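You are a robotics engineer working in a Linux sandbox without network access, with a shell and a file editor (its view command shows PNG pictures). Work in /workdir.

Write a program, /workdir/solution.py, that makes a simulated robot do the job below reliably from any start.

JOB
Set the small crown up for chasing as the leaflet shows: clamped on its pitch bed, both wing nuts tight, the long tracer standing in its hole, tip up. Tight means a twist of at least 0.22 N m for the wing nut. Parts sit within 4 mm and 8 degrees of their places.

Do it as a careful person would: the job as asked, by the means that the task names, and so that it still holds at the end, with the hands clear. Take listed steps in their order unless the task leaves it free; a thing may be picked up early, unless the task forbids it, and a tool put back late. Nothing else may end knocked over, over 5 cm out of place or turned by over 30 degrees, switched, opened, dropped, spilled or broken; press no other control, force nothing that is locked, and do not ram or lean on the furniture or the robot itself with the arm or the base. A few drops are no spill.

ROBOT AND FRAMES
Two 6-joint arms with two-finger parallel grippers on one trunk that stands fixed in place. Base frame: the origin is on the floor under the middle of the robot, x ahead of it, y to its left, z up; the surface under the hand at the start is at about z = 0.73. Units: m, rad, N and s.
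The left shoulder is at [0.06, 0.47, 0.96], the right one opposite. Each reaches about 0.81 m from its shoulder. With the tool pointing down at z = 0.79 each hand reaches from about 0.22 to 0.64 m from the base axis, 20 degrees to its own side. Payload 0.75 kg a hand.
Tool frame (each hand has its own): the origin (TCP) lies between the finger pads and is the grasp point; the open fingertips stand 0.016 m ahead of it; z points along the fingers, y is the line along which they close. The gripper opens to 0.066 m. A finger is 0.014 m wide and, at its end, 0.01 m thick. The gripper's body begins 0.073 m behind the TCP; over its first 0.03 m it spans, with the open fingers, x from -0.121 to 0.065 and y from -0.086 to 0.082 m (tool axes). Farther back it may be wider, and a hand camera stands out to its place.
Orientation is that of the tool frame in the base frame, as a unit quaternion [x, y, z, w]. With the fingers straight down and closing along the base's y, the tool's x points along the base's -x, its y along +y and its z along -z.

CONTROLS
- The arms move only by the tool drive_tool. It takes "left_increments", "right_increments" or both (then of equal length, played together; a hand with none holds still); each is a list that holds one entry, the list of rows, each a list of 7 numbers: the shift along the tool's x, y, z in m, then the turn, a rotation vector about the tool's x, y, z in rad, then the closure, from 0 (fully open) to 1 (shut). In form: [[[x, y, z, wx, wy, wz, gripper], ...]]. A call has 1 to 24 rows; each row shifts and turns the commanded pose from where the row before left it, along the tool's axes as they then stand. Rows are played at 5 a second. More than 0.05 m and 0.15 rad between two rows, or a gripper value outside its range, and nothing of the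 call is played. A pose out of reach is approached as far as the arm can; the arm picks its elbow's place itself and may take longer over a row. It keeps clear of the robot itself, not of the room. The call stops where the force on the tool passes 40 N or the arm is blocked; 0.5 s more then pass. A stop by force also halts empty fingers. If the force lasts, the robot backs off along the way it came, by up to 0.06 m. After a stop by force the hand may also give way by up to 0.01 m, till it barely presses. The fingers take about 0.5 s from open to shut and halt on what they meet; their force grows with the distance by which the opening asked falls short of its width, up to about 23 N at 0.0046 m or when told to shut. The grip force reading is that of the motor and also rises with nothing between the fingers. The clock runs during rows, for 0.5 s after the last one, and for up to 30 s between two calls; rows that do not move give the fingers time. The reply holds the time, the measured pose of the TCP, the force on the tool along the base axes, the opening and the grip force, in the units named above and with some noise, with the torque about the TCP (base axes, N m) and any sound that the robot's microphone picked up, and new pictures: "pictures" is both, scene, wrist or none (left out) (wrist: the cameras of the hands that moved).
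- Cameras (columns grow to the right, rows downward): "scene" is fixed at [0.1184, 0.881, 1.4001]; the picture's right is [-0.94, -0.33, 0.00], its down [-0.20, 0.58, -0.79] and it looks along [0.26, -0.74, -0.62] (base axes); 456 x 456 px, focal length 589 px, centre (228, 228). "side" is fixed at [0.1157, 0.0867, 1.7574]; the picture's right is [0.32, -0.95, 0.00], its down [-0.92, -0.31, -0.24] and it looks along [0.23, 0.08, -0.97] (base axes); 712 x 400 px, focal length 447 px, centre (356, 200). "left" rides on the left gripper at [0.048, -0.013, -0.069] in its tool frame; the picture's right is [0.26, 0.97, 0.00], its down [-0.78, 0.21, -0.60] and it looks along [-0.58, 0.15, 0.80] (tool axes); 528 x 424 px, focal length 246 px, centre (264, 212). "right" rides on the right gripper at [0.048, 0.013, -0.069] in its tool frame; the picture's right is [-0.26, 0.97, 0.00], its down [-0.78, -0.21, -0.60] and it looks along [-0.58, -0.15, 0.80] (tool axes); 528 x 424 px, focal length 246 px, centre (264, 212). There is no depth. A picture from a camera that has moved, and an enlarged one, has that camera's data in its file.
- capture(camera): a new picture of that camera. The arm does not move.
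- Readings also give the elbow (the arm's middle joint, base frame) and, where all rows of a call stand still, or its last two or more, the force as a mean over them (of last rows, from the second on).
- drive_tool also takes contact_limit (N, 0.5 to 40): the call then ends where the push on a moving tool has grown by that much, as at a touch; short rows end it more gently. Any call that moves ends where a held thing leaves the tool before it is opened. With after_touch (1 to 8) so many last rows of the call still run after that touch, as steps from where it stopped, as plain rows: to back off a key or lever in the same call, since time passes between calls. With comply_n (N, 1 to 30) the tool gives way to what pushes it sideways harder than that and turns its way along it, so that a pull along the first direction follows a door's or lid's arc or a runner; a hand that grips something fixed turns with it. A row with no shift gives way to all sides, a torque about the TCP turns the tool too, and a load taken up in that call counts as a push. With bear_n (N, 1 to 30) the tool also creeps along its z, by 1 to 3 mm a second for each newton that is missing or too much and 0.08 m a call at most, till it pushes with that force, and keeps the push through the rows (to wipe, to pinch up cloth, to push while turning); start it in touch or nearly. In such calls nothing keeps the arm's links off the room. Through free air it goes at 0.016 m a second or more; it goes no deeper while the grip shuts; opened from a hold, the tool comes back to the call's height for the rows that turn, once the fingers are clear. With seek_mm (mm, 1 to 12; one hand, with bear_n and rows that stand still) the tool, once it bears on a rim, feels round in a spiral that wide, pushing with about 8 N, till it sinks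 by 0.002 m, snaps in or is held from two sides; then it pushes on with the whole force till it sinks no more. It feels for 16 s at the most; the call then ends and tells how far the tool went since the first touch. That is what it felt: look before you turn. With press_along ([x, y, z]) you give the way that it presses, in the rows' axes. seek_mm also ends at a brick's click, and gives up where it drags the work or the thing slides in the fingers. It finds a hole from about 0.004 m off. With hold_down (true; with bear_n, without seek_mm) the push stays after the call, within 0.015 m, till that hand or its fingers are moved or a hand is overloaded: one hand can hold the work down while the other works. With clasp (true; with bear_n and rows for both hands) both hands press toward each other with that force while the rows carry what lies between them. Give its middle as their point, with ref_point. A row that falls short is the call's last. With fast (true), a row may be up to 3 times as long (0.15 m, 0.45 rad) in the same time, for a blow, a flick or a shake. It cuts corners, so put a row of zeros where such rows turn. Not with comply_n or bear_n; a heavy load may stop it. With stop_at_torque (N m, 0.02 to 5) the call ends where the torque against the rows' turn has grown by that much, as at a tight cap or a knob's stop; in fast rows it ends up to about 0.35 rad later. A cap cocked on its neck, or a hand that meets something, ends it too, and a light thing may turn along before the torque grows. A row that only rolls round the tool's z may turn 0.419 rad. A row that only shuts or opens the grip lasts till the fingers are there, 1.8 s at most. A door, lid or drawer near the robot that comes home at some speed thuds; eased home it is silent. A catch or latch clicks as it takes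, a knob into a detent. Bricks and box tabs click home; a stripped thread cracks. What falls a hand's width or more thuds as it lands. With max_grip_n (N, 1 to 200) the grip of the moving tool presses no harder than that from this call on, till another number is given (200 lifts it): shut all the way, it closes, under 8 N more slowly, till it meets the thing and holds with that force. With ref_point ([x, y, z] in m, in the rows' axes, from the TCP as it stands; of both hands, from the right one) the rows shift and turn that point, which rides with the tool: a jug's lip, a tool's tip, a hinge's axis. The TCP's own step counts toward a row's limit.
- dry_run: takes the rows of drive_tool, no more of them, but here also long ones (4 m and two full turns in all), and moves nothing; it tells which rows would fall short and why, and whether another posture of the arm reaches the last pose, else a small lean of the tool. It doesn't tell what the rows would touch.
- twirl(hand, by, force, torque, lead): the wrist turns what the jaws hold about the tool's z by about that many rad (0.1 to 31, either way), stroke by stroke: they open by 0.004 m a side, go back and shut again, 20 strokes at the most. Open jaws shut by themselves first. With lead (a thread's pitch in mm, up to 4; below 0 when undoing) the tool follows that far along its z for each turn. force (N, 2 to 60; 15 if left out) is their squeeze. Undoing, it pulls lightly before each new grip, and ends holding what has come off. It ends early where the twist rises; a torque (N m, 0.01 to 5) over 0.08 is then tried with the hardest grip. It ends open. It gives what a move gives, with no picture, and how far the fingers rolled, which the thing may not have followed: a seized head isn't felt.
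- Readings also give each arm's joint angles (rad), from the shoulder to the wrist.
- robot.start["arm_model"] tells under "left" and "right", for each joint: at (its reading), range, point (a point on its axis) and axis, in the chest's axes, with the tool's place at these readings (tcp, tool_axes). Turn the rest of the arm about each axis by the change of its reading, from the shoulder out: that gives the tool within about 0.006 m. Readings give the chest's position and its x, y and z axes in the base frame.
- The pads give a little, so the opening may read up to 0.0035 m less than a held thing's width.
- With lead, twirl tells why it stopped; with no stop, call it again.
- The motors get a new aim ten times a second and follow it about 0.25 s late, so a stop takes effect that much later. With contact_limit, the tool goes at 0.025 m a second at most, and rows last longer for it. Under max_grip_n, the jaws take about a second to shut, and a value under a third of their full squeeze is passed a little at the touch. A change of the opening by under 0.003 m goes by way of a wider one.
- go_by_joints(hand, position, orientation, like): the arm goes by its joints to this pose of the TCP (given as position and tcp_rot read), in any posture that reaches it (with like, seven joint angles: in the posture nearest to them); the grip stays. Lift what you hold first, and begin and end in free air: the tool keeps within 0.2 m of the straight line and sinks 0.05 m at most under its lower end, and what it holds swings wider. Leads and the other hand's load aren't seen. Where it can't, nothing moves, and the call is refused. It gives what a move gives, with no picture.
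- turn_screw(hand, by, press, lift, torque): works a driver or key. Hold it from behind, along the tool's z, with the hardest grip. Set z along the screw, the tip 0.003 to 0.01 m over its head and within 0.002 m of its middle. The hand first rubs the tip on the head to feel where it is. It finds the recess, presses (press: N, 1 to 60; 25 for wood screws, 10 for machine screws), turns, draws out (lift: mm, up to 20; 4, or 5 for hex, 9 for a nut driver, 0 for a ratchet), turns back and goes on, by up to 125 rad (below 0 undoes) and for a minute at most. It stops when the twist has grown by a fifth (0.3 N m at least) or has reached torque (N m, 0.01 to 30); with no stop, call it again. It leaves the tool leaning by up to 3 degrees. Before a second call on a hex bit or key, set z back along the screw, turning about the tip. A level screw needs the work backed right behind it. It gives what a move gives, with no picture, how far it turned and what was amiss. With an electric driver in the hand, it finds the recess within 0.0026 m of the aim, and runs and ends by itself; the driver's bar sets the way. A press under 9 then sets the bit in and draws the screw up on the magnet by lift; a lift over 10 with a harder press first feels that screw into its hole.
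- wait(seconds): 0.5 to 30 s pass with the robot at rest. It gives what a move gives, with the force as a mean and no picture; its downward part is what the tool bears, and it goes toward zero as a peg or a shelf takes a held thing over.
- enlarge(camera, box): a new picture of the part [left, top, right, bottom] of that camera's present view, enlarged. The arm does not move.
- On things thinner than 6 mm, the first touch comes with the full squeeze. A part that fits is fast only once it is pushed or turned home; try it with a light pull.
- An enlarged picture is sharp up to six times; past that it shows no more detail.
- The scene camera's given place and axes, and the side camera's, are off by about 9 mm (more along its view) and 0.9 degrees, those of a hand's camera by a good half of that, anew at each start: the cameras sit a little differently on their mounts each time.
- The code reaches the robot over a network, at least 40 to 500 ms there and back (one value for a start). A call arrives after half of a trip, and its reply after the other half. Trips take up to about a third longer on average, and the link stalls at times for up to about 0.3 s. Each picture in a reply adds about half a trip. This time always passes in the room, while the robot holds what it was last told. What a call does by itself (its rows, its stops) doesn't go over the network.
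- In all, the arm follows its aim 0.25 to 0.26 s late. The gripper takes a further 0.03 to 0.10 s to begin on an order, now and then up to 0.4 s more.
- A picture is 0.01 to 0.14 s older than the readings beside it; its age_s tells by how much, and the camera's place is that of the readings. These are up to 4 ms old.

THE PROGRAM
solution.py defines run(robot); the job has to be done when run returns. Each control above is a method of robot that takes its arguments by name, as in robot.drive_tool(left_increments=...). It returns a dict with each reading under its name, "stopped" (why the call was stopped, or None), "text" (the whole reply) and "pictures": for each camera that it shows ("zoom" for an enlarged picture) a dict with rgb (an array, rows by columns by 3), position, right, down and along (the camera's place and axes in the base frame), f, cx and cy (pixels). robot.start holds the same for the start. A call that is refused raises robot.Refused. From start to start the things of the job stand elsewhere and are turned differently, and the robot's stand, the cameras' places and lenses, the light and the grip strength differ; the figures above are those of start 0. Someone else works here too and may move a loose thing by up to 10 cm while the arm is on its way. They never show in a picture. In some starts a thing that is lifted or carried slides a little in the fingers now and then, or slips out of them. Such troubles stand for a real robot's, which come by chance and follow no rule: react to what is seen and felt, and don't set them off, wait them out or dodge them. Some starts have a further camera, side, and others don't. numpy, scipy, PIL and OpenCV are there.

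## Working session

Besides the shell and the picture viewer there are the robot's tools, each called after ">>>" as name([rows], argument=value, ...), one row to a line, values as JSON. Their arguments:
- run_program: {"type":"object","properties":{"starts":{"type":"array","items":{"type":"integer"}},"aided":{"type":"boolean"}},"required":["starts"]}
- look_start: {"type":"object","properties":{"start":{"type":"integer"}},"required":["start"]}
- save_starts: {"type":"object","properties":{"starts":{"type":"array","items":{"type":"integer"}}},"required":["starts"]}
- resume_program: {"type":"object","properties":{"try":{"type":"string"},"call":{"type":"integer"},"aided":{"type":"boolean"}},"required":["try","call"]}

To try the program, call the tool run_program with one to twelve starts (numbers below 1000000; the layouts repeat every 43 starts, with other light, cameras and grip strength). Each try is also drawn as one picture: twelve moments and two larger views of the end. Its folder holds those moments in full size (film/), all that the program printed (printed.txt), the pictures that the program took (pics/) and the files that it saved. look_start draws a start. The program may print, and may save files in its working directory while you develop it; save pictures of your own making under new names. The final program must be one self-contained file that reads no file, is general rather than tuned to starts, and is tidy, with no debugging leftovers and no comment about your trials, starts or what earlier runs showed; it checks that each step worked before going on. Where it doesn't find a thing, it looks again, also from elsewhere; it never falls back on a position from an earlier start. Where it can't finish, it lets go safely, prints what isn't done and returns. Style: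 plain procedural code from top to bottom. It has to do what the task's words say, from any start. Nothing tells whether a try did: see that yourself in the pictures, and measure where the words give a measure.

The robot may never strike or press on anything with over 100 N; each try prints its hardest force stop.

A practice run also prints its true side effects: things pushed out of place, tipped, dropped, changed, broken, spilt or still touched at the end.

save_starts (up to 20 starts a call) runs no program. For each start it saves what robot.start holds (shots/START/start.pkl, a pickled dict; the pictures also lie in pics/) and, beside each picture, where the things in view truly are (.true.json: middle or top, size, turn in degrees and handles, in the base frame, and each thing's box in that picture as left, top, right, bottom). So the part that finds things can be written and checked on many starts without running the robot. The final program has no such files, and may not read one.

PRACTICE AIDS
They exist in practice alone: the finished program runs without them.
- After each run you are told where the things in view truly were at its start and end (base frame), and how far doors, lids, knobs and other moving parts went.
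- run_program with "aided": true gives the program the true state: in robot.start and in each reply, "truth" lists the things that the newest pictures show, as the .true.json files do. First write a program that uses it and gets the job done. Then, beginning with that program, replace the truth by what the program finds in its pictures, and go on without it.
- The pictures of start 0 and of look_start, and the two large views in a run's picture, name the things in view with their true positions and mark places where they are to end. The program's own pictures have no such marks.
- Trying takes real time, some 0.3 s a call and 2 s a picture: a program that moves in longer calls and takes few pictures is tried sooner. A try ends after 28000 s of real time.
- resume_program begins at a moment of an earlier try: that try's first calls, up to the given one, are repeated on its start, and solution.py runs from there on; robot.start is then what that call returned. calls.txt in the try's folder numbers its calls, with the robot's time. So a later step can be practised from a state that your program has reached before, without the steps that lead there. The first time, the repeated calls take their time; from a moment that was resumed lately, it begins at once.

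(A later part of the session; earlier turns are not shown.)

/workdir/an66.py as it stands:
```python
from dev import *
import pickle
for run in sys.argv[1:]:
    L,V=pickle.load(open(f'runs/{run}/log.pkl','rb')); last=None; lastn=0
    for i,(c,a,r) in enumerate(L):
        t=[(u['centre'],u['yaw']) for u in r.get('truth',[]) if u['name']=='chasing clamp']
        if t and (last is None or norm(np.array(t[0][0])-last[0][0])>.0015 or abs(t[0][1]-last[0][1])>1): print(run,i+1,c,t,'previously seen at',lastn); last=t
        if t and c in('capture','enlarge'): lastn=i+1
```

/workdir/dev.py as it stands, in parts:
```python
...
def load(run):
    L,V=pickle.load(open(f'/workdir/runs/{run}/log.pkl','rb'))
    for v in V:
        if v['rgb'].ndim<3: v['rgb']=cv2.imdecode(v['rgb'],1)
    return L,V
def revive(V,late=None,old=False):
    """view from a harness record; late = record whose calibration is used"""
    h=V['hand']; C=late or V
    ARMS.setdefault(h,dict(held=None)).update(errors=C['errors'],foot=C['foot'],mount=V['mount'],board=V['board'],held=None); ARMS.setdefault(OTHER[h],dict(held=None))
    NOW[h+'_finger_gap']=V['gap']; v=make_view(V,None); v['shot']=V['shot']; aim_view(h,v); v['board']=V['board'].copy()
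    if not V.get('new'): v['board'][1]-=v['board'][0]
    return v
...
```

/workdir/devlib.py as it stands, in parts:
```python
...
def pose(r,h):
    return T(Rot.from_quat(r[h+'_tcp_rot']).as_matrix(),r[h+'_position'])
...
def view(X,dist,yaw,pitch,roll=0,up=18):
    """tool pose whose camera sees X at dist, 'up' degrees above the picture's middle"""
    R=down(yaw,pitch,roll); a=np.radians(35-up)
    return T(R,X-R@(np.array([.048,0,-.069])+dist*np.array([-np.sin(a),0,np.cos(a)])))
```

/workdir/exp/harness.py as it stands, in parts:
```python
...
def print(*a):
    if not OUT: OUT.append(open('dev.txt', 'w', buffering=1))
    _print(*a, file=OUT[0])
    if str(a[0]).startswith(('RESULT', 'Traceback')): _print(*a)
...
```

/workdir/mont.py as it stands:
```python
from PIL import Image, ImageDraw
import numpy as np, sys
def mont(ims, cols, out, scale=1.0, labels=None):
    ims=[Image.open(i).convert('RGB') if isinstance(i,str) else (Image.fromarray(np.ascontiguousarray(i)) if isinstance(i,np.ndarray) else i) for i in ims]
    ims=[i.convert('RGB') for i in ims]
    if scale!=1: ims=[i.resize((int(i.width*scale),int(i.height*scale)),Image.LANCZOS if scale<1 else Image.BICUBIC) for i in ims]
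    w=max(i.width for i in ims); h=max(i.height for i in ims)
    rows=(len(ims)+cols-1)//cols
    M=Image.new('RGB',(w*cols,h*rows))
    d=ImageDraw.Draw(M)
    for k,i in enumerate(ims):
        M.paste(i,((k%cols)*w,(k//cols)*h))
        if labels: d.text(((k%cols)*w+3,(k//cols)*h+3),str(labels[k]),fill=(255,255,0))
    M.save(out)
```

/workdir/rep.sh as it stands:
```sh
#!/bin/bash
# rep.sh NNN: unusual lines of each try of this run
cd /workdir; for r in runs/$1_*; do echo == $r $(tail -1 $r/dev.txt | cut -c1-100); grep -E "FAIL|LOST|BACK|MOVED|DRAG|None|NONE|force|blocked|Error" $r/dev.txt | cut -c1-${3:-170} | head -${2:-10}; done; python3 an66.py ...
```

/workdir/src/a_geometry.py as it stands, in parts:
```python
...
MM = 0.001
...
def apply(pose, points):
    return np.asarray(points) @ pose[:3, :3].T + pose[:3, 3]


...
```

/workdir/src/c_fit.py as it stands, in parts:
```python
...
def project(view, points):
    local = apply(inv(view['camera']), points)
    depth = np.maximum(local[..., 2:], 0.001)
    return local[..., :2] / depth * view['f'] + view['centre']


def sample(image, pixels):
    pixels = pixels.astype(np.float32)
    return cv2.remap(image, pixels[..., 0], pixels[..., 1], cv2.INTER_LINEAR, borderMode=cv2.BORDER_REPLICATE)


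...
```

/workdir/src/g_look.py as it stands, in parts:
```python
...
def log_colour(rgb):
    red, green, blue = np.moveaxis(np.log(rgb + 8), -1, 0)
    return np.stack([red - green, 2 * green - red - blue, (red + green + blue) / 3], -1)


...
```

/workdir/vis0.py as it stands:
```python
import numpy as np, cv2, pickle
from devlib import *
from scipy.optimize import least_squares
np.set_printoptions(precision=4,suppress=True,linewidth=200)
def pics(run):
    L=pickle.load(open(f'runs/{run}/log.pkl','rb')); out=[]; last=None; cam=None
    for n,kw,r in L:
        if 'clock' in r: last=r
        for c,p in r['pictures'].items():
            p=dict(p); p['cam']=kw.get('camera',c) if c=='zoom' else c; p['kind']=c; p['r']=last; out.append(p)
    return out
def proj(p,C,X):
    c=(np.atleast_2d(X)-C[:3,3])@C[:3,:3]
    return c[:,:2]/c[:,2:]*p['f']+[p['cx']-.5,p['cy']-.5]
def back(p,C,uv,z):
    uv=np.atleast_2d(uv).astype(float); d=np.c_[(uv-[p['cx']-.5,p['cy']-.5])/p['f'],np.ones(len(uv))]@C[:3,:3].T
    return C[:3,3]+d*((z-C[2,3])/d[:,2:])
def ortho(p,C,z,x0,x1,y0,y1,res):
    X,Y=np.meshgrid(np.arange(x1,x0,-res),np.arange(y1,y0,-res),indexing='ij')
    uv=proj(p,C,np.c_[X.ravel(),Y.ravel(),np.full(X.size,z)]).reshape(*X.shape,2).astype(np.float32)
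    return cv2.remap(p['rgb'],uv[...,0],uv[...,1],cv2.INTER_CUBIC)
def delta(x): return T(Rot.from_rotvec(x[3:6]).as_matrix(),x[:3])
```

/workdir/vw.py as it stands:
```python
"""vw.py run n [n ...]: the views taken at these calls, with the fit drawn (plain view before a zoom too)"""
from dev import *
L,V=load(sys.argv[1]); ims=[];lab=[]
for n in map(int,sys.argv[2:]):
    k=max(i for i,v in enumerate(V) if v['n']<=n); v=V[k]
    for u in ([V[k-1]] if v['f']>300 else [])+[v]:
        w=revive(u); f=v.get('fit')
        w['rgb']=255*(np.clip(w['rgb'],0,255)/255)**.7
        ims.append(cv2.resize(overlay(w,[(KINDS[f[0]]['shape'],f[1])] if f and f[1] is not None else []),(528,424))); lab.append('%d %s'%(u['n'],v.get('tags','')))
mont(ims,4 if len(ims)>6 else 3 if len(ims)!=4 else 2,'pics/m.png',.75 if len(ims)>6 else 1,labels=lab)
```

>>> run_program(starts=[154,155,156,157,158,163,164,166,172,173,174,175], aided=true)

```text
start 154: the program ran to its end; ended at 1186 s after 746 calls; force stops 0; side effects: none; picture: runs/057_start154/film.png
truly, at the start (base frame, m): pitch bed middle [0.535, 0.238, 0.76], turned -151.0 degrees; small pitch-filled crown middle [0.377, 0.197, 0.78], turned 0.0 degrees; clamp bar middle [0.545, -0.161, 0.752], turned 1.0 degrees; long tracer middle [0.55, -0.333, 0.764], turned -90.0 degrees; wing nut middle [0.313, -0.219, 0.756], turned -90.0 degrees; wing nut middle [0.379, -0.446, 0.738], turned -3.0 degrees; chasing clamp middle [0.417, -0.048, 0.807], turned -90.0 degrees; grey work board middle [0.452, -0.048, 0.747], turned -90.0 degrees
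truly, at the end (base frame, m): pitch bed middle [0.418, -0.024, 0.784], turned -90.0 degrees; small pitch-filled crown middle [0.417, -0.029, 0.815], turned -1.0 degrees; clamp bar middle [0.417, -0.002, 0.852], turned -90.0 degrees; long tracer middle [0.417, -0.134, 0.803], turned -89.0 degrees; wing nut middle [0.485, -0.002, 0.871], turned -131.0 degrees; wing nut middle [0.349, -0.002, 0.871], turned -20.0 degrees; blue name plate middle [0.417, 0.455, 0.766], turned -90.0 degrees; red name plate middle [0.465, 0.455, 0.766], turned -90.0 degrees; yellow name plate middle [0.513, 0.455, 0.766], turned -90.0 degrees; plate block middle [0.465, 0.455, 0.74], turned -90.0 degrees; blue checked cloth middle [0.504, 0.631, 0.747]
RESULT OK calls 746 t 1185.7

start 155: the program ran to its end; ended at 326 s after 149 calls; force stops 0; side effects: none; picture: runs/057_start155/film.png
truly, at the start (base frame, m): pitch bed middle [0.448, 0.238, 0.76], turned 21.0 degrees; small pitch-filled crown middle [0.327, 0.247, 0.78], turned 0.0 degrees; clamp bar middle [0.529, -0.093, 0.752], turned 31.0 degrees; long tracer middle [0.5, -0.283, 0.764], turned -90.0 degrees; wing nut middle [0.415, -0.242, 0.756], turned -62.0 degrees; wing nut middle [0.276, -0.296, 0.756], turned 175.0 degrees; chasing clamp middle [0.367, 0.002, 0.807], turned -90.0 degrees; grey work board middle [0.402, 0.002, 0.747], turned -90.0 degrees; blue name plate middle [0.367, 0.505, 0.766], turned -90.0 degrees; red name plate middle [0.415, 0.505, 0.766], turned -90.0 degrees; yellow name plate middle [0.463, 0.505, 0.766], turned -90.0 degrees; plate block middle [0.415, 0.505, 0.74], turned -90.0 degrees; leaflet middle [0.728, -0.019, 0.863], turned -91.0 degrees
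truly, at the end (base frame, m): pitch bed middle [0.367, 0.026, 0.784], turned -90.0 degrees; small pitch-filled crown middle [0.367, 0.021, 0.815], turned -1.0 degrees; clamp bar middle [0.545, -0.015, 0.752], turned -136.0 degrees; long tracer middle [0.5, -0.283, 0.764], turned -90.0 degrees; wing nut middle [0.415, -0.242, 0.756], turned -62.0 degrees; wing nut middle [0.276, -0.296, 0.756], turned 175.0 degrees; blue name plate middle [0.367, 0.505, 0.766], turned -90.0 degrees; red name plate middle [0.415, 0.505, 0.766], turned -90.0 degrees; yellow name plate middle [0.463, 0.505, 0.766], turned -90.0 degrees; plate block middle [0.415, 0.505, 0.74], turned -90.0 degrees; divider middle [0.615, 0.478, 0.768], turned -90.0 degrees; blue checked cloth middle [0.453, 0.681, 0.747]; divider middle [0.615, 0.522, 0.768], turned -90.0 degrees; slotted block middle [0.615, 0.5, 0.74], turned -90.0 degrees
RESULT ['bar over the studs', 'first wing nut tight', 'second wing nut tight', 'both wing nuts tried again', 'tracer in its hole'] calls 149 t 326.0

start 156: the program ran to its end; ended at 1274 s after 740 calls; force stops 0; side effects: none; picture: runs/057_start156/film.png
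truly, at the start (base frame, m): pitch bed middle [0.431, 0.237, 0.76], turned 178.0 degrees; small pitch-filled crown middle [0.327, 0.247, 0.78], turned 0.0 degrees; clamp bar middle [0.342, -0.259, 0.752], turned 57.0 degrees; long tracer middle [0.5, -0.283, 0.764], turned -90.0 degrees; wing nut middle [0.539, -0.247, 0.756], turned 176.0 degrees; wing nut middle [0.498, -0.113, 0.756], turned -74.0 degrees; chasing clamp middle [0.367, 0.002, 0.807], turned -90.0 degrees; grey work board middle [0.402, 0.002, 0.747], turned -90.0 degrees; leaflet middle [0.709, -0.094, 0.863], turned -88.0 degrees
truly, at the end (base frame, m): pitch bed middle [0.367, 0.026, 0.784], turned -90.0 degrees; small pitch-filled crown middle [0.367, 0.02, 0.815], turned -1.0 degrees; clamp bar middle [0.367, 0.048, 0.852], turned 90.0 degrees; long tracer middle [0.393, -0.295, 0.75], turned -152.0 degrees; wing nut middle [0.299, 0.048, 0.871], turned -7.0 degrees; wing nut middle [0.435, 0.048, 0.871], turned -83.0 degrees; blue name plate middle [0.367, 0.505, 0.766], turned -90.0 degrees; red name plate middle [0.415, 0.505, 0.766], turned -90.0 degrees; yellow name plate middle [0.463, 0.505, 0.766], turned -90.0 degrees; plate block middle [0.415, 0.505, 0.74], turned -90.0 degrees; divider middle [0.615, 0.478, 0.768], turned -90.0 degrees; blue checked cloth middle [0.454, 0.681, 0.747]; divider middle [0.615, 0.522, 0.768], turned -90.0 degrees; slotted block middle [0.615, 0.5, 0.74], turned -90.0 degrees
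RESULT ['tracer in its hole'] calls 740 t 1274.0

start 157: the program ran to its end; ended at 1110 s after 752 calls; force stops 0; side effects: none; picture: runs/057_start157/film.png
truly, at the start (base frame, m): pitch bed middle [0.491, 0.314, 0.76], turned -124.0 degrees; small pitch-filled crown middle [0.327, 0.247, 0.78], turned 0.0 degrees; clamp bar middle [0.497, -0.231, 0.752], turned 101.0 degrees; long tracer middle [0.5, -0.283, 0.764], turned -90.0 degrees; wing nut middle [0.413, -0.302, 0.756], turned -14.0 degrees; wing nut middle [0.335, -0.152, 0.756], turned 168.0 degrees; chasing clamp middle [0.367, 0.002, 0.807], turned -90.0 degrees; grey work board middle [0.402, 0.002, 0.747], turned -90.0 degrees; leaflet middle [0.709, -0.078, 0.863], turned -88.0 degrees
truly, at the end (base frame, m): pitch bed middle [0.367, 0.028, 0.784], turned -90.0 degrees; small pitch-filled crown middle [0.366, 0.022, 0.815], turned 0.0 degrees; clamp bar middle [0.367, 0.047, 0.852], turned 90.0 degrees; long tracer middle [0.367, -0.083, 0.803], turned -89.0 degrees; wing nut middle [0.299, 0.048, 0.871], turned 101.0 degrees; wing nut middle [0.435, 0.048, 0.871], turned 115.0 degrees; blue name plate middle [0.367, 0.505, 0.766], turned -90.0 degrees; red name plate middle [0.415, 0.505, 0.766], turned -90.0 degrees; yellow name plate middle [0.463, 0.505, 0.766], turned -90.0 degrees; plate block middle [0.415, 0.505, 0.74], turned -90.0 degrees; divider middle [0.615, 0.478, 0.768], turned -90.0 degrees; blue checked cloth middle [0.453, 0.681, 0.747]; divider middle [0.615, 0.522, 0.768], turned -90.0 degrees; slotted block middle [0.615, 0.5, 0.74], turned -90.0 degrees
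RESULT OK calls 752 t 1109.5

start 158: the program ran to its end; ended at 1157 s after 756 calls; force stops 0; side effects: none; picture: runs/057_start158/film.png
truly, at the start (base frame, m): pitch bed middle [0.471, 0.37, 0.76], turned -165.0 degrees; small pitch-filled crown middle [0.327, 0.297, 0.78], turned 0.0 degrees; clamp bar middle [0.387, -0.138, 0.761], turned -90.0 degrees; long tracer middle [0.5, -0.233, 0.764], turned -90.0 degrees; wing nut middle [0.457, -0.198, 0.756], turned -27.0 degrees; wing nut middle [0.281, -0.265, 0.756], turned -171.0 degrees; chasing clamp middle [0.367, 0.052, 0.807], turned -90.0 degrees; grey work board middle [0.402, 0.052, 0.747], turned -90.0 degrees
truly, at the end (base frame, m): pitch bed middle [0.367, 0.076, 0.784], turned -91.0 degrees; small pitch-filled crown middle [0.367, 0.07, 0.815], turned -1.0 degrees; clamp bar middle [0.367, 0.098, 0.852], turned 90.0 degrees; long tracer middle [0.367, -0.033, 0.803], turned -88.0 degrees; wing nut middle [0.435, 0.098, 0.871], turned 149.0 degrees; wing nut middle [0.299, 0.098, 0.871], turned 116.0 degrees; blue name plate middle [0.367, 0.555, 0.766], turned -90.0 degrees; red name plate middle [0.415, 0.555, 0.766], turned -90.0 degrees; yellow name plate middle [0.463, 0.555, 0.766], turned -90.0 degrees; plate block middle [0.415, 0.555, 0.74], turned -90.0 degrees; divider middle [0.615, 0.528, 0.768], turned -90.0 degrees; divider middle [0.615, 0.572, 0.768], turned -90.0 degrees; slotted block middle [0.615, 0.55, 0.74], turned -90.0 degrees; blue checked cloth middle [0.454, 0.731, 0.747]
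RESULT OK calls 756 t 1156.6

start 163: the program ran to its end; ended at 1178 s after 721 calls; force stops 0; side effects: none; picture: runs/057_start163/film.png
truly, at the start (base frame, m): pitch bed middle [0.479, 0.186, 0.76], turned -84.0 degrees; small pitch-filled crown middle [0.327, 0.147, 0.78], turned 0.0 degrees; clamp bar middle [0.382, -0.365, 0.756], turned 150.0 degrees; long tracer middle [0.5, -0.383, 0.764], turned -90.0 degrees; wing nut middle [0.471, -0.484, 0.738], turned 7.0 degrees; wing nut middle [0.519, -0.32, 0.756], turned -4.0 degrees; chasing clamp middle [0.367, -0.098, 0.807], turned -90.0 degrees; grey work board middle [0.402, -0.098, 0.747], turned -90.0 degrees
truly, at the end (base frame, m): pitch bed middle [0.366, -0.074, 0.784], turned -90.0 degrees; small pitch-filled crown middle [0.366, -0.078, 0.815], turned -1.0 degrees; clamp bar middle [0.366, -0.052, 0.852], turned 90.0 degrees; long tracer middle [0.366, -0.184, 0.803], turned 90.0 degrees; wing nut middle [0.299, -0.052, 0.871], turned 151.0 degrees; wing nut middle [0.435, -0.052, 0.871], turned -26.0 degrees; blue name plate middle [0.367, 0.405, 0.766], turned -90.0 degrees; red name plate middle [0.415, 0.405, 0.766], turned -90.0 degrees; yellow name plate middle [0.463, 0.405, 0.766], turned -90.0 degrees; plate block middle [0.415, 0.405, 0.74], turned -90.0 degrees; blue checked cloth middle [0.454, 0.581, 0.747]; divider middle [0.615, 0.422, 0.768], turned -90.0 degrees; divider middle [0.615, 0.378, 0.768], turned -90.0 degrees; slotted block middle [0.615, 0.4, 0.74], turned -90.0 degrees; chasing clamp middle [0.367, -0.098, 0.807], turned -90.0 degrees
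RESULT OK calls 721 t 1177.8

start 164: the program ran to its end; ended at 1026 s after 747 calls; force stops 0; side effects: none; picture: runs/057_start164/film.png
truly, at the start (base frame, m): pitch bed middle [0.555, 0.108, 0.76], turned 159.0 degrees; small pitch-filled crown middle [0.377, 0.147, 0.78], turned 0.0 degrees; clamp bar middle [0.381, -0.348, 0.752], turned -70.0 degrees; long tracer middle [0.55, -0.383, 0.764], turned -90.0 degrees; wing nut middle [0.497, -0.435, 0.756], turned 83.0 degrees; wing nut middle [0.546, -0.334, 0.756], turned 38.0 degrees; chasing clamp middle [0.417, -0.098, 0.807], turned -90.0 degrees; grey work board middle [0.452, -0.098, 0.747], turned -90.0 degrees
truly, at the end (base frame, m): pitch bed middle [0.418, -0.074, 0.784], turned -90.0 degrees; small pitch-filled crown middle [0.417, -0.08, 0.815], turned -1.0 degrees; clamp bar middle [0.417, -0.052, 0.852], turned -90.0 degrees; long tracer middle [0.417, -0.183, 0.803], turned -90.0 degrees; wing nut middle [0.349, -0.052, 0.871], turned -26.0 degrees; wing nut middle [0.485, -0.052, 0.871], turned -50.0 degrees; blue name plate middle [0.417, 0.405, 0.766], turned -90.0 degrees; red name plate middle [0.465, 0.405, 0.766], turned -90.0 degrees; yellow name plate middle [0.513, 0.405, 0.766], turned -90.0 degrees; plate block middle [0.465, 0.405, 0.74], turned -90.0 degrees; blue checked cloth middle [0.504, 0.581, 0.747]; divider middle [0.665, 0.422, 0.768], turned -90.0 degrees; divider middle [0.665, 0.378, 0.768], turned -90.0 degrees
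RESULT OK calls 747 t 1025.8

start 166: the program ran to its end; ended at 1140 s after 783 calls; force stops 0; side effects: none; picture: runs/057_start166/film.png
truly, at the start (base frame, m): pitch bed middle [0.602, 0.362, 0.76], turned 34.0 degrees; small pitch-filled crown middle [0.427, 0.297, 0.78], turned 0.0 degrees; clamp bar middle [0.439, -0.216, 0.757], turned -174.0 degrees; long tracer middle [0.6, -0.233, 0.764], turned -90.0 degrees; wing nut middle [0.519, -0.218, 0.756], turned -121.0 degrees; wing nut middle [0.576, -0.285, 0.756], turned 162.0 degrees; chasing clamp middle [0.467, 0.052, 0.807], turned -90.0 degrees; grey work board middle [0.502, 0.052, 0.747], turned -90.0 degrees
truly, at the end (base frame, m): pitch bed middle [0.468, 0.077, 0.784], turned -90.0 degrees; small pitch-filled crown middle [0.467, 0.072, 0.815], turned 0.0 degrees; clamp bar middle [0.467, 0.097, 0.852], turned -90.0 degrees; long tracer middle [0.467, -0.033, 0.803], turned -89.0 degrees; wing nut middle [0.535, 0.098, 0.871], turned 167.0 degrees; wing nut middle [0.399, 0.098, 0.871], turned 126.0 degrees; blue name plate middle [0.467, 0.555, 0.766], turned -90.0 degrees; red name plate middle [0.515, 0.555, 0.766], turned -90.0 degrees; plate block middle [0.515, 0.555, 0.74], turned -90.0 degrees; yellow name plate middle [0.563, 0.555, 0.766], turned -90.0 degrees
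RESULT OK calls 783 t 1140.1

start 172: the program ran to its end; ended at 1275 s after 707 calls; force stops 0; side effects: none; picture: runs/057_start172/film.png
truly, at the start (base frame, m): pitch bed middle [0.523, 0.241, 0.76], turned -58.0 degrees; small pitch-filled crown middle [0.327, 0.447, 0.78], turned 0.0 degrees; clamp bar middle [0.496, 0.005, 0.756], turned -126.0 degrees; long tracer middle [0.5, -0.083, 0.764], turned -90.0 degrees; wing nut middle [0.328, -0.031, 0.756], turned -20.0 degrees; wing nut middle [0.585, -0.097, 0.756], turned 4.0 degrees; chasing clamp middle [0.367, 0.202, 0.807], turned -90.0 degrees; grey work board middle [0.402, 0.202, 0.747], turned -90.0 degrees; leaflet middle [0.728, 0.111, 0.863], turned -89.0 degrees
truly, at the end (base frame, m): pitch bed middle [0.367, 0.227, 0.784], turned -90.0 degrees; small pitch-filled crown middle [0.367, 0.222, 0.815], turned 0.0 degrees; clamp bar middle [0.367, 0.248, 0.852], turned -90.0 degrees; long tracer middle [0.367, 0.117, 0.803], turned 90.0 degrees; wing nut middle [0.435, 0.248, 0.871], turned 151.0 degrees; wing nut middle [0.299, 0.248, 0.871], turned 160.0 degrees; chasing clamp middle [0.367, 0.202, 0.807], turned -90.0 degrees; grey work board middle [0.402, 0.202, 0.747], turned -90.0 degrees; blue name plate middle [0.367, 0.705, 0.766], turned -90.0 degrees; red name plate middle [0.415, 0.705, 0.766], turned -90.0 degrees; yellow name plate middle [0.463, 0.705, 0.766], turned -90.0 degrees; plate block middle [0.415, 0.705, 0.74], turned -90.0 degrees
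RESULT OK calls 707 t 1275.3

start 173: the program ran to its end; ended at 1116 s after 771 calls; force stops 0; side effects: none; picture: runs/057_start173/film.png
truly, at the start (base frame, m): pitch bed middle [0.55, 0.204, 0.76], turned 110.0 degrees; small pitch-filled crown middle [0.327, 0.347, 0.78], turned 0.0 degrees; clamp bar middle [0.345, -0.14, 0.752], turned 46.0 degrees; long tracer middle [0.5, -0.183, 0.764], turned -90.0 degrees; wing nut middle [0.312, -0.05, 0.756], turned -2.0 degrees; wing nut middle [0.557, -0.022, 0.756], turned -36.0 degrees; chasing clamp middle [0.367, 0.102, 0.807], turned -90.0 degrees; grey work board middle [0.402, 0.102, 0.747], turned -90.0 degrees
truly, at the end (base frame, m): pitch bed middle [0.367, 0.128, 0.784], turned -90.0 degrees; small pitch-filled crown middle [0.366, 0.122, 0.815], turned -1.0 degrees; clamp bar middle [0.368, 0.148, 0.852], turned 90.0 degrees; long tracer middle [0.367, 0.018, 0.803], turned -90.0 degrees; wing nut middle [0.299, 0.149, 0.871], turned -24.0 degrees; wing nut middle [0.435, 0.148, 0.871], turned 156.0 degrees; blue name plate middle [0.367, 0.605, 0.766], turned -90.0 degrees; red name plate middle [0.415, 0.605, 0.766], turned -90.0 degrees; yellow name plate middle [0.463, 0.605, 0.766], turned -90.0 degrees; plate block middle [0.415, 0.605, 0.74], turned -90.0 degrees; divider middle [0.615, 0.578, 0.768], turned -90.0 degrees; chasing clamp middle [0.367, 0.102, 0.807], turned -90.0 degrees
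RESULT OK calls 771 t 1116.0

start 174: the program ran to its end; ended at 1037 s after 669 calls; force stops 0; side effects: none; picture: runs/057_start174/film.png
truly, at the start (base frame, m): pitch bed middle [0.465, 0.329, 0.76], turned 17.0 degrees; small pitch-filled crown middle [0.327, 0.247, 0.78], turned 0.0 degrees; clamp bar middle [0.526, -0.065, 0.752], turned -16.0 degrees; long tracer middle [0.5, -0.283, 0.764], turned -90.0 degrees; wing nut middle [0.323, -0.293, 0.756], turned 126.0 degrees; wing nut middle [0.41, -0.28, 0.756], turned 30.0 degrees; chasing clamp middle [0.367, 0.002, 0.807], turned -90.0 degrees; grey work board middle [0.402, 0.002, 0.747], turned -90.0 degrees; leaflet middle [0.721, 0.016, 0.863], turned -90.0 degrees
truly, at the end (base frame, m): pitch bed middle [0.367, 0.026, 0.784], turned -90.0 degrees; small pitch-filled crown middle [0.367, 0.02, 0.815], turned 0.0 degrees; clamp bar middle [0.367, 0.049, 0.852], turned -90.0 degrees; long tracer middle [0.367, -0.082, 0.803], turned -90.0 degrees; wing nut middle [0.299, 0.048, 0.871], turned -5.0 degrees; wing nut middle [0.435, 0.048, 0.871], turned 121.0 degrees; blue name plate middle [0.367, 0.505, 0.766], turned -90.0 degrees; red name plate middle [0.415, 0.505, 0.766], turned -90.0 degrees; yellow name plate middle [0.463, 0.505, 0.766], turned -90.0 degrees; plate block middle [0.415, 0.505, 0.74], turned -90.0 degrees; divider middle [0.615, 0.478, 0.768], turned -90.0 degrees; blue checked cloth middle [0.454, 0.681, 0.747]; divider middle [0.615, 0.522, 0.768], turned -90.0 degrees; slotted block middle [0.615, 0.5, 0.74], turned -90.0 degrees
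RESULT OK calls 669 t 1036.7

start 175: the program ran to its end; ended at 1200 s after 753 calls; force stops 0; side effects: none; picture: runs/057_start175/film.png
truly, at the start (base frame, m): pitch bed middle [0.498, 0.236, 0.76], turned 175.0 degrees; small pitch-filled crown middle [0.377, 0.297, 0.78], turned 0.0 degrees; clamp bar middle [0.437, -0.138, 0.761], turned -90.0 degrees; long tracer middle [0.55, -0.233, 0.764], turned -90.0 degrees; wing nut middle [0.356, -0.27, 0.756], turned 34.0 degrees; wing nut middle [0.621, -0.103, 0.756], turned -128.0 degrees; chasing clamp middle [0.417, 0.052, 0.807], turned -90.0 degrees; grey work board middle [0.452, 0.052, 0.747], turned -90.0 degrees
truly, at the end (base frame, m): pitch bed middle [0.418, 0.076, 0.784], turned -90.0 degrees; small pitch-filled crown middle [0.417, 0.07, 0.815], turned -1.0 degrees; clamp bar middle [0.418, 0.098, 0.852], turned -90.0 degrees; long tracer middle [0.417, -0.033, 0.803], turned -90.0 degrees; wing nut middle [0.349, 0.098, 0.871], turned 131.0 degrees; wing nut middle [0.485, 0.098, 0.871], turned 169.0 degrees; blue name plate middle [0.417, 0.555, 0.766], turned -90.0 degrees; red name plate middle [0.465, 0.555, 0.766], turned -90.0 degrees; yellow name plate middle [0.513, 0.555, 0.766], turned -90.0 degrees; plate block middle [0.465, 0.555, 0.74], turned -90.0 degrees
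RESULT OK calls 753 t 1199.4
```

```bash
cd /workdir; awk '/SEAT crown/{n++} n>=1' runs/057_start155/dev.txt | cut -c1-170 | head -30; echo; awk '/TIGHTEN/{n++} n>=3' runs/057_start156/dev.txt | cut -c1-170 | head -40; ./rep.sh 057 6 130 | grep -v "study crown"
```

```text
#123 SEAT crown left t 262.9
CK crown call 123
#123 plan bar ('right', 'g111 w24 l0>0', '[-30.  -70.   34.6] [  0.   0. 180.]', False, 9.4) 1.7s
#127  confirm bar True s0.77 moved [ 0.1 -0.8  0.2] [-0.4 -0.1 -0.2] T[ 0.7 -0.1  1.4] y31.0 t0
#134   lower 6 [-0.8 -1.2 -0.6] [-0.3  0.2  0.2] F [-5.8, -5.3, 3.6]
#137   held True s0.75 moved [-0.5 -0.1 -1.9] [ 0.7 -2.9  0.1] gap 0.0232 at [161.7 -96.7  48. ] [ -9.2   3.2 120.1] T[1.  0.2 0.3] y30.0 t6
#137  put_down 
  [138 drive_tool] STOP stopped in row 9 (right hand): the held thing left the tool; the commanded pose is now the measured one
#138  TRAVEL FAILED right [-74.  -70.2  99.4] [0.7 2.8 0.1] [1.03 0.53 1.55 0.06 1.07 0.99] 
#138   LOST bar [148. -74.  15.]
#138   held FAIL s0.75 moved [0. 0. 0.] [0. 0. 0.] gap 0.0 at [148.9 -73.4 146.8] [-16.    3.1 131.2] T[-30.2 -57.  144. ] y-136.0 t180
#142  study bar s0.63 NONE [179. -19.   7.] T[178 -17   7] y-136.0 t180
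#145  study bar s0.72 [178.8 -16.5   0.3] [  0.4   0.2 -46.3] T[ 0.8  0.4 -2.3] y-136.0 t180
#145 plan bar None 1.7s
#148  study bar s0.74 [179.2 -16.3  -1.3] [  0.8   1.1 -46. ] T[ 1.2  0.6 -3.9] y-136.0 t180
#148 plan bar None 1.5s
#148  DRAG bar False [179. -16.   3.] [-39. 145.   0.]
#148 SEAT bar FAILED t 312.6
CK bar call 148
RESULT ['bar over the studs', 'first wing nut tight', 'second wing nut tight', 'both wing nuts tried again', 'tracer in its hole'] calls 149 t 326.0

#630 TIGHTEN nut True t 1066.2
CK tight_nut call 630
#630 plan tracer ('right', 'g22 w9 l1>0', '[  30.  -300.     4.9] [60. 90.  0.]', False, 12.6) 5.8s
#635  confirm tracer True s0.64 moved [ 0.4 -1.2 -0.6] [-0.9 -0.6  0.2] T[ 3.4  0.8 -0.4] y-90.0 t90
#644   lower 8 [-1.4 -0.1 -0.7] [-0.   0.4  0. ] F [-2.3, -1.0, 3.2]
#647   held True s0.66 moved [-1.1 -0.5 -1.2] [-2.2  2.   0.7] gap 0.0092 at [ 134.6 -285.    60.7] [177.7  88.4 177.3] T[3.8 1.  0.7] y-90.0 t91
#647  put_down 
#649   held True s0.70 moved [ 0.5 -0.1  0.5] [-0.3 -0.6  0.2] gap 0.0092 at [  31.8 -299.    50.6] [ 28.   89.2 -32. ] T[ 1.9 -1.1 -0.4] y-150.0 t89
#660   lower 10 [-0.2  0.5  1.6] [ 0.2 -0.6  0.4] F [-0.2, 1.6, 9.3]
#662 plan tracer ('right', 'g40 w9 l45>45', '[  0.  -85.   58.3] [0. 0. 0.]', True, 7.3) 4.1s
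#665  confirm tracer True s0.73 moved [-1.9  1.2  0.4] [-0.1 -1.2  0.7] T[2.3 1.  0.3] y-149.0 t90
#673   lower 7 [-0.4 -0.6 -0.4] [ 0.  -0.1 -0.2] F [-4.3, -1.8, 4.0]
#676   held True s0.79 moved [-0.4 -0.4  0.6] [-1.3 -0.8 -0.9] gap 0.0089 at [  27.6 -298.8   48.6] [61.2 86.8  1.7] T[ 1.7  1.  -0.4] y-150.0 t90
#679   sight right False [0. 0. 0. 0. 0. 0.]
#679   held True s0.62 moved [ 1.   0.4 -3.3] [2.8 0.7 2.9] gap 0.0089 at [ -3.2 -85.2 104.6] [ 0.1  1.1 -4. ] T[-1.2 -0.2  2.8] y-92.0 t3
#681  check_clamp False [([0.367, 0.002, 0.807], -90.0)]
#683   sight right True [-0.6 -0.1 -0.3 -0.8  0.8  0.7]
#683   held True s0.61 moved [ 0.8  0.1 -0.4] [ 0.9 -0.7  0.7] gap 0.0089 at [ -2.6 -86.8 100.2] [-0.2  0.1 -1.2] T[-2.6  0.2  2.4] y-88.0 t3
#699   lower 15 [0.6 0.6 4.7] [ 0.4 -0.7  0.1] F [-4.3, -5.0, 9.5]
#700   held True s0.59 moved [ 5.  -0.1  4.8] [-0.6 11.7  1.5] gap 0.0089 at [ -0.2 -84.9  55.1] [ 1.1 11.  -0.5] T[-2.1  0.1 -2.7] y-87.0 t3
#703  check_clamp False [([0.367, 0.002, 0.807], -90.0)]
#703  put_down BACK
#705   held True s0.75 moved [-2.1  0.9 -5.4] [  1.4 -15.8  -1.7] gap 0.0089 at [  30.  -304.4   53.2] [  2.9  72.6 -55.7] T[ 2.1 -0.6  7.2] y-148.0 t79
#707   held True s0.78 moved [-1.6 -0.1 -1.2] [-0.5  1.9 -0.1] gap 0.0089 at [  27.9 -300.7   56.8] [-34.6  84.7 -93.8] T[ 5.  -2.9  6.8] y-150.0 t90
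#718   lower 10 [1.2 1.  1.2] [0.4 0.1 0. ] F [-4.4, -2.0, 5.5]
#720 plan tracer ('right', 'g42 w9 l44>40', '[  0.  -85.   58.3] [0. 0. 0.]', True, 6.2) 0.0s
#723  confirm tracer True s0.79 moved [-1.9  4.2 -7.8] [ 5.7 -2.8  0.4] T[ 1.7  0.8 -0.9] y-149.0 t90
#731   lower 7 [-0.1 -0.3 -0. ] [-0.1 -0.3 -0.5] F [-6.9, 0.3, 4.3]
#733   LOST tracer [  27. -294.   15.]
#733  TAKE FAILED tracer 0.0001
#736  study tracer s0.74 [  26.8 -295.9    5.4] [-39.  -89.5 157.4] T[0.9 0.9 0.4] y-152.0 t90
#736 plan tracer None 2.5s
#739  study tracer s0.73 [  26.9 -295.7    5.4] [-44.  -89.4 162.4] T[1.  1.1 0.4] y-152.0 t90
#739 plan tracer None 2.9s
#739  DRAG tracer False [  27. -296.    5.] None
#739 SEAT tracer FAILED t 1254.3
CK tracer call 739
RESULT ['tracer in its hole'] calls 740 t 1274.0
== runs/057_start154 RESULT OK calls 746 t 1185.7
#64  confirm bed FAIL s0.09 moved [ 2.1  9.  -0.8] [ 0.1 -0.1  1.4] T[ 59 275  15] y-151.0 t0
#64  TAKE FAILED bed 0.066
#67  study bed s0.63 NONE [ 74. 287.  15.] T[ 59 275  15] y-151.0 t0
#70  study bed s0.48 NONE [ 68. 281.  15.] T[ 59 275  15] y-151.0 t0
#71  study bed s0.38 NONE [ 14. 248.  15.] T[ 59 275  15] y-151.0 t0
== runs/057_start155 RESULT ['bar over the studs', 'first wing nut tight', 'second wing nut tight', 'both wing nuts tried
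#138  TRAVEL FAILED right [-74.  -70.2  99.4] [0.7 2.8 0.1] [1.03 0.53 1.55 0.06 1.07 0.99] 
#138   LOST bar [148. -74.  15.]
#138   held FAIL s0.75 moved [0. 0. 0.] [0. 0. 0.] gap 0.0 at [148.9 -73.4 146.8] [-16.    3.1 131.2] T[-30.2 -57.  144. ] y-136.0
#142  study bar s0.63 NONE [179. -19.   7.] T[178 -17   7] y-136.0 t180
#145 plan bar None 1.7s
#148 plan bar None 1.5s
== runs/057_start156 RESULT ['tracer in its hole'] calls 740 t 1274.0
#48  study bed s0.79 NONE [ 74. 230.  15.] T[ 64 235  15] y178.0 t0
#151   LOST bar [ -25. -260.   15.]
#151  TAKE FAILED bar 0.0003
#703  put_down BACK
#733   LOST tracer [  27. -294.   15.]
#733  TAKE FAILED tracer 0.0001
== runs/057_start157 RESULT OK calls 752 t 1109.5
#403  TRAVEL FAILED right [-70.7  45.4 193.4] [  -0.1   11.  -150.1] [ 1.2   0.69  0.94 -0.13  1.32 -2.45] 
#403   LOST other nut [  6. -30.  15.]
== runs/057_start158 RESULT OK calls 756 t 1156.6
#69  confirm bed FAIL s0.03 moved [-1.2  8.8 -0. ] [-0.  -0.   2.7] T[118 221  15] y-166.0 t0
#69  TAKE FAILED bed 0.066
#72  study bed s0.76 NONE [122. 218.  15.] T[118 221  15] y-166.0 t0
#229  TRAVEL FAILED right [-60.2 -69.4  93.3] [  0.    0.1 -75. ] [1.05 0.68 1.29 0.07 1.16 2.38] 
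#229   LOST nut [   2. -118.   15.]
== runs/057_start163 RESULT OK calls 721 t 1177.8
#393 plan nut None 27.0s
== runs/057_start164 RESULT OK calls 747 t 1025.8
#191   LOST bar [ -38. -250.   15.]
#191  TAKE FAILED bar 0.0
== runs/057_start166 RESULT OK calls 783 t 1140.1
== runs/057_start172 RESULT OK calls 707 t 1275.3
#81   LOST bed [155.  39.  15.]
#81  TAKE FAILED bed 0.0
== runs/057_start173 RESULT OK calls 771 t 1116.0
== runs/057_start174 RESULT OK calls 669 t 1036.7
== runs/057_start175 RESULT OK calls 753 t 1199.4
#227   LOST nut [ 203. -155.   15.]
#227  TAKE FAILED nut 0.0
#674   LOST tracer [ 131. -287.   15.]
#674  TAKE FAILED tracer 0.0001
```

```bash
cd /workdir; python3 vw.py 057_start155 142 145 148
```

```text
(no output)
```

View /workdir/pics/m.png

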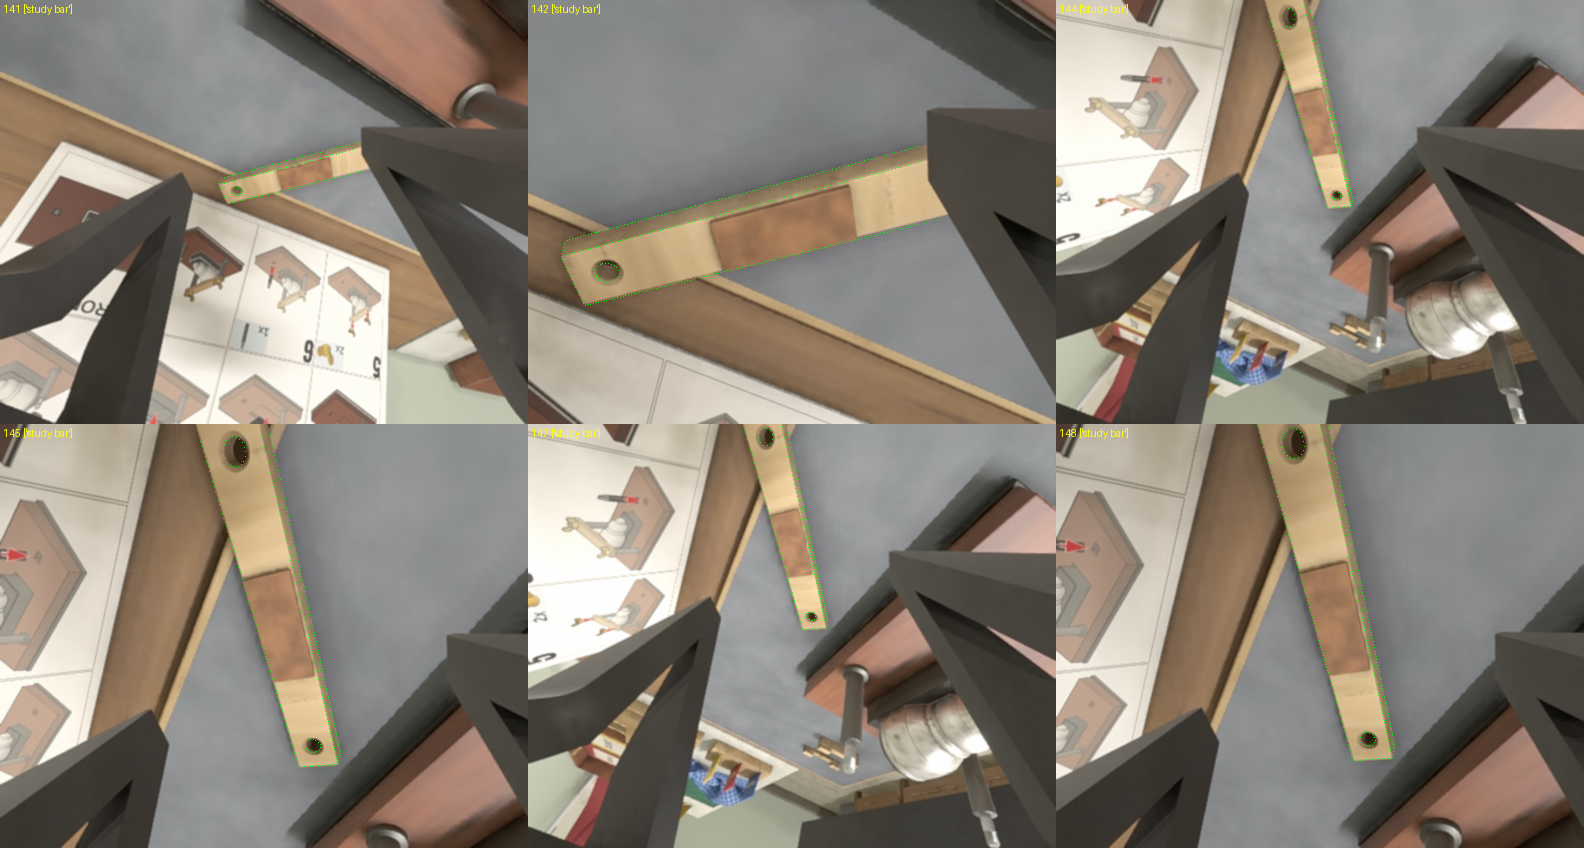

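```bash
cd /workdir; cat > an79.py <<'E'
from dev import *
def sign(view,pose):
    z=11.7 if pose[2,2]>0 else 0
    rows=np.array([[(x,y,z) for x in xs for y in (-5,0,5)] for xs in ((-20,-14,-8,0,8,14,20,0),(-56,-50,-44,-38,38,44,50,56))])*MM
    c=log_colour(sample(view['rgb'],project(view,apply(pose,rows))))
    return np.median(c[0],0)-np.median(c[1],0)
R=[]
for f in sorted(glob.glob('runs/05[0157]*/log.pkl')):
    run=f.split('/')[1]; L,V=load(run)
    for v in V:
        if v.get('fit') and v['fit'][0]=='bar' and any(t.startswith(('study','confirm')) for t in v['tags']) and v['fit'][1] is not None:
            p=v['fit'][1]; t=[t for t in v['truth'] or [] if t['name']=='clamp bar']
            c=[t for t in L[0][2].get('truth',[]) or [] if t['name']=='chasing clamp']
            if t and abs(p[2,2])>.7 and p[2,3]<.06 and run!='051_start165':
                R.append((run,v['n'],t[0]['tilt'],*sign(revive(v),p)))
A=np.array([r[2:] for r in R]); up=A[:,0]<45
print(up.sum(),np.percentile(A[up,1:],[0,2,50,98,100],axis=0)); print([r for r in R if r[2]>45 or r[3]>.08])
E
python3 an79.py
```

```text
126 [[-0.062 -0.047 -0.392]
 [-0.019 -0.022 -0.329]
 [ 0.01   0.006 -0.024]
 [ 0.053  0.032  0.214]
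 [ 0.113  0.078  0.237]]
[('055_start148', 184, 10, np.float32(0.11308241), np.float32(0.07828426), np.float32(0.21897411)), ('055_start152', 181, 0, np.float32(0.10054481), np.float32(0.018909097), np.float32(-0.06095791)), ('057_start155', 142, 180, np.float32(0.19959378), np.float32(-0.16687012), np.float32(-0.48499203)), ('057_start155', 145, 180, np.float32(0.18479443), np.float32(-0.1821177), np.float32(-0.47206593)), ('057_start155', 148, 180, np.float32(0.18483615), np.float32(-0.18928552), np.float32(-0.48026943))]
```

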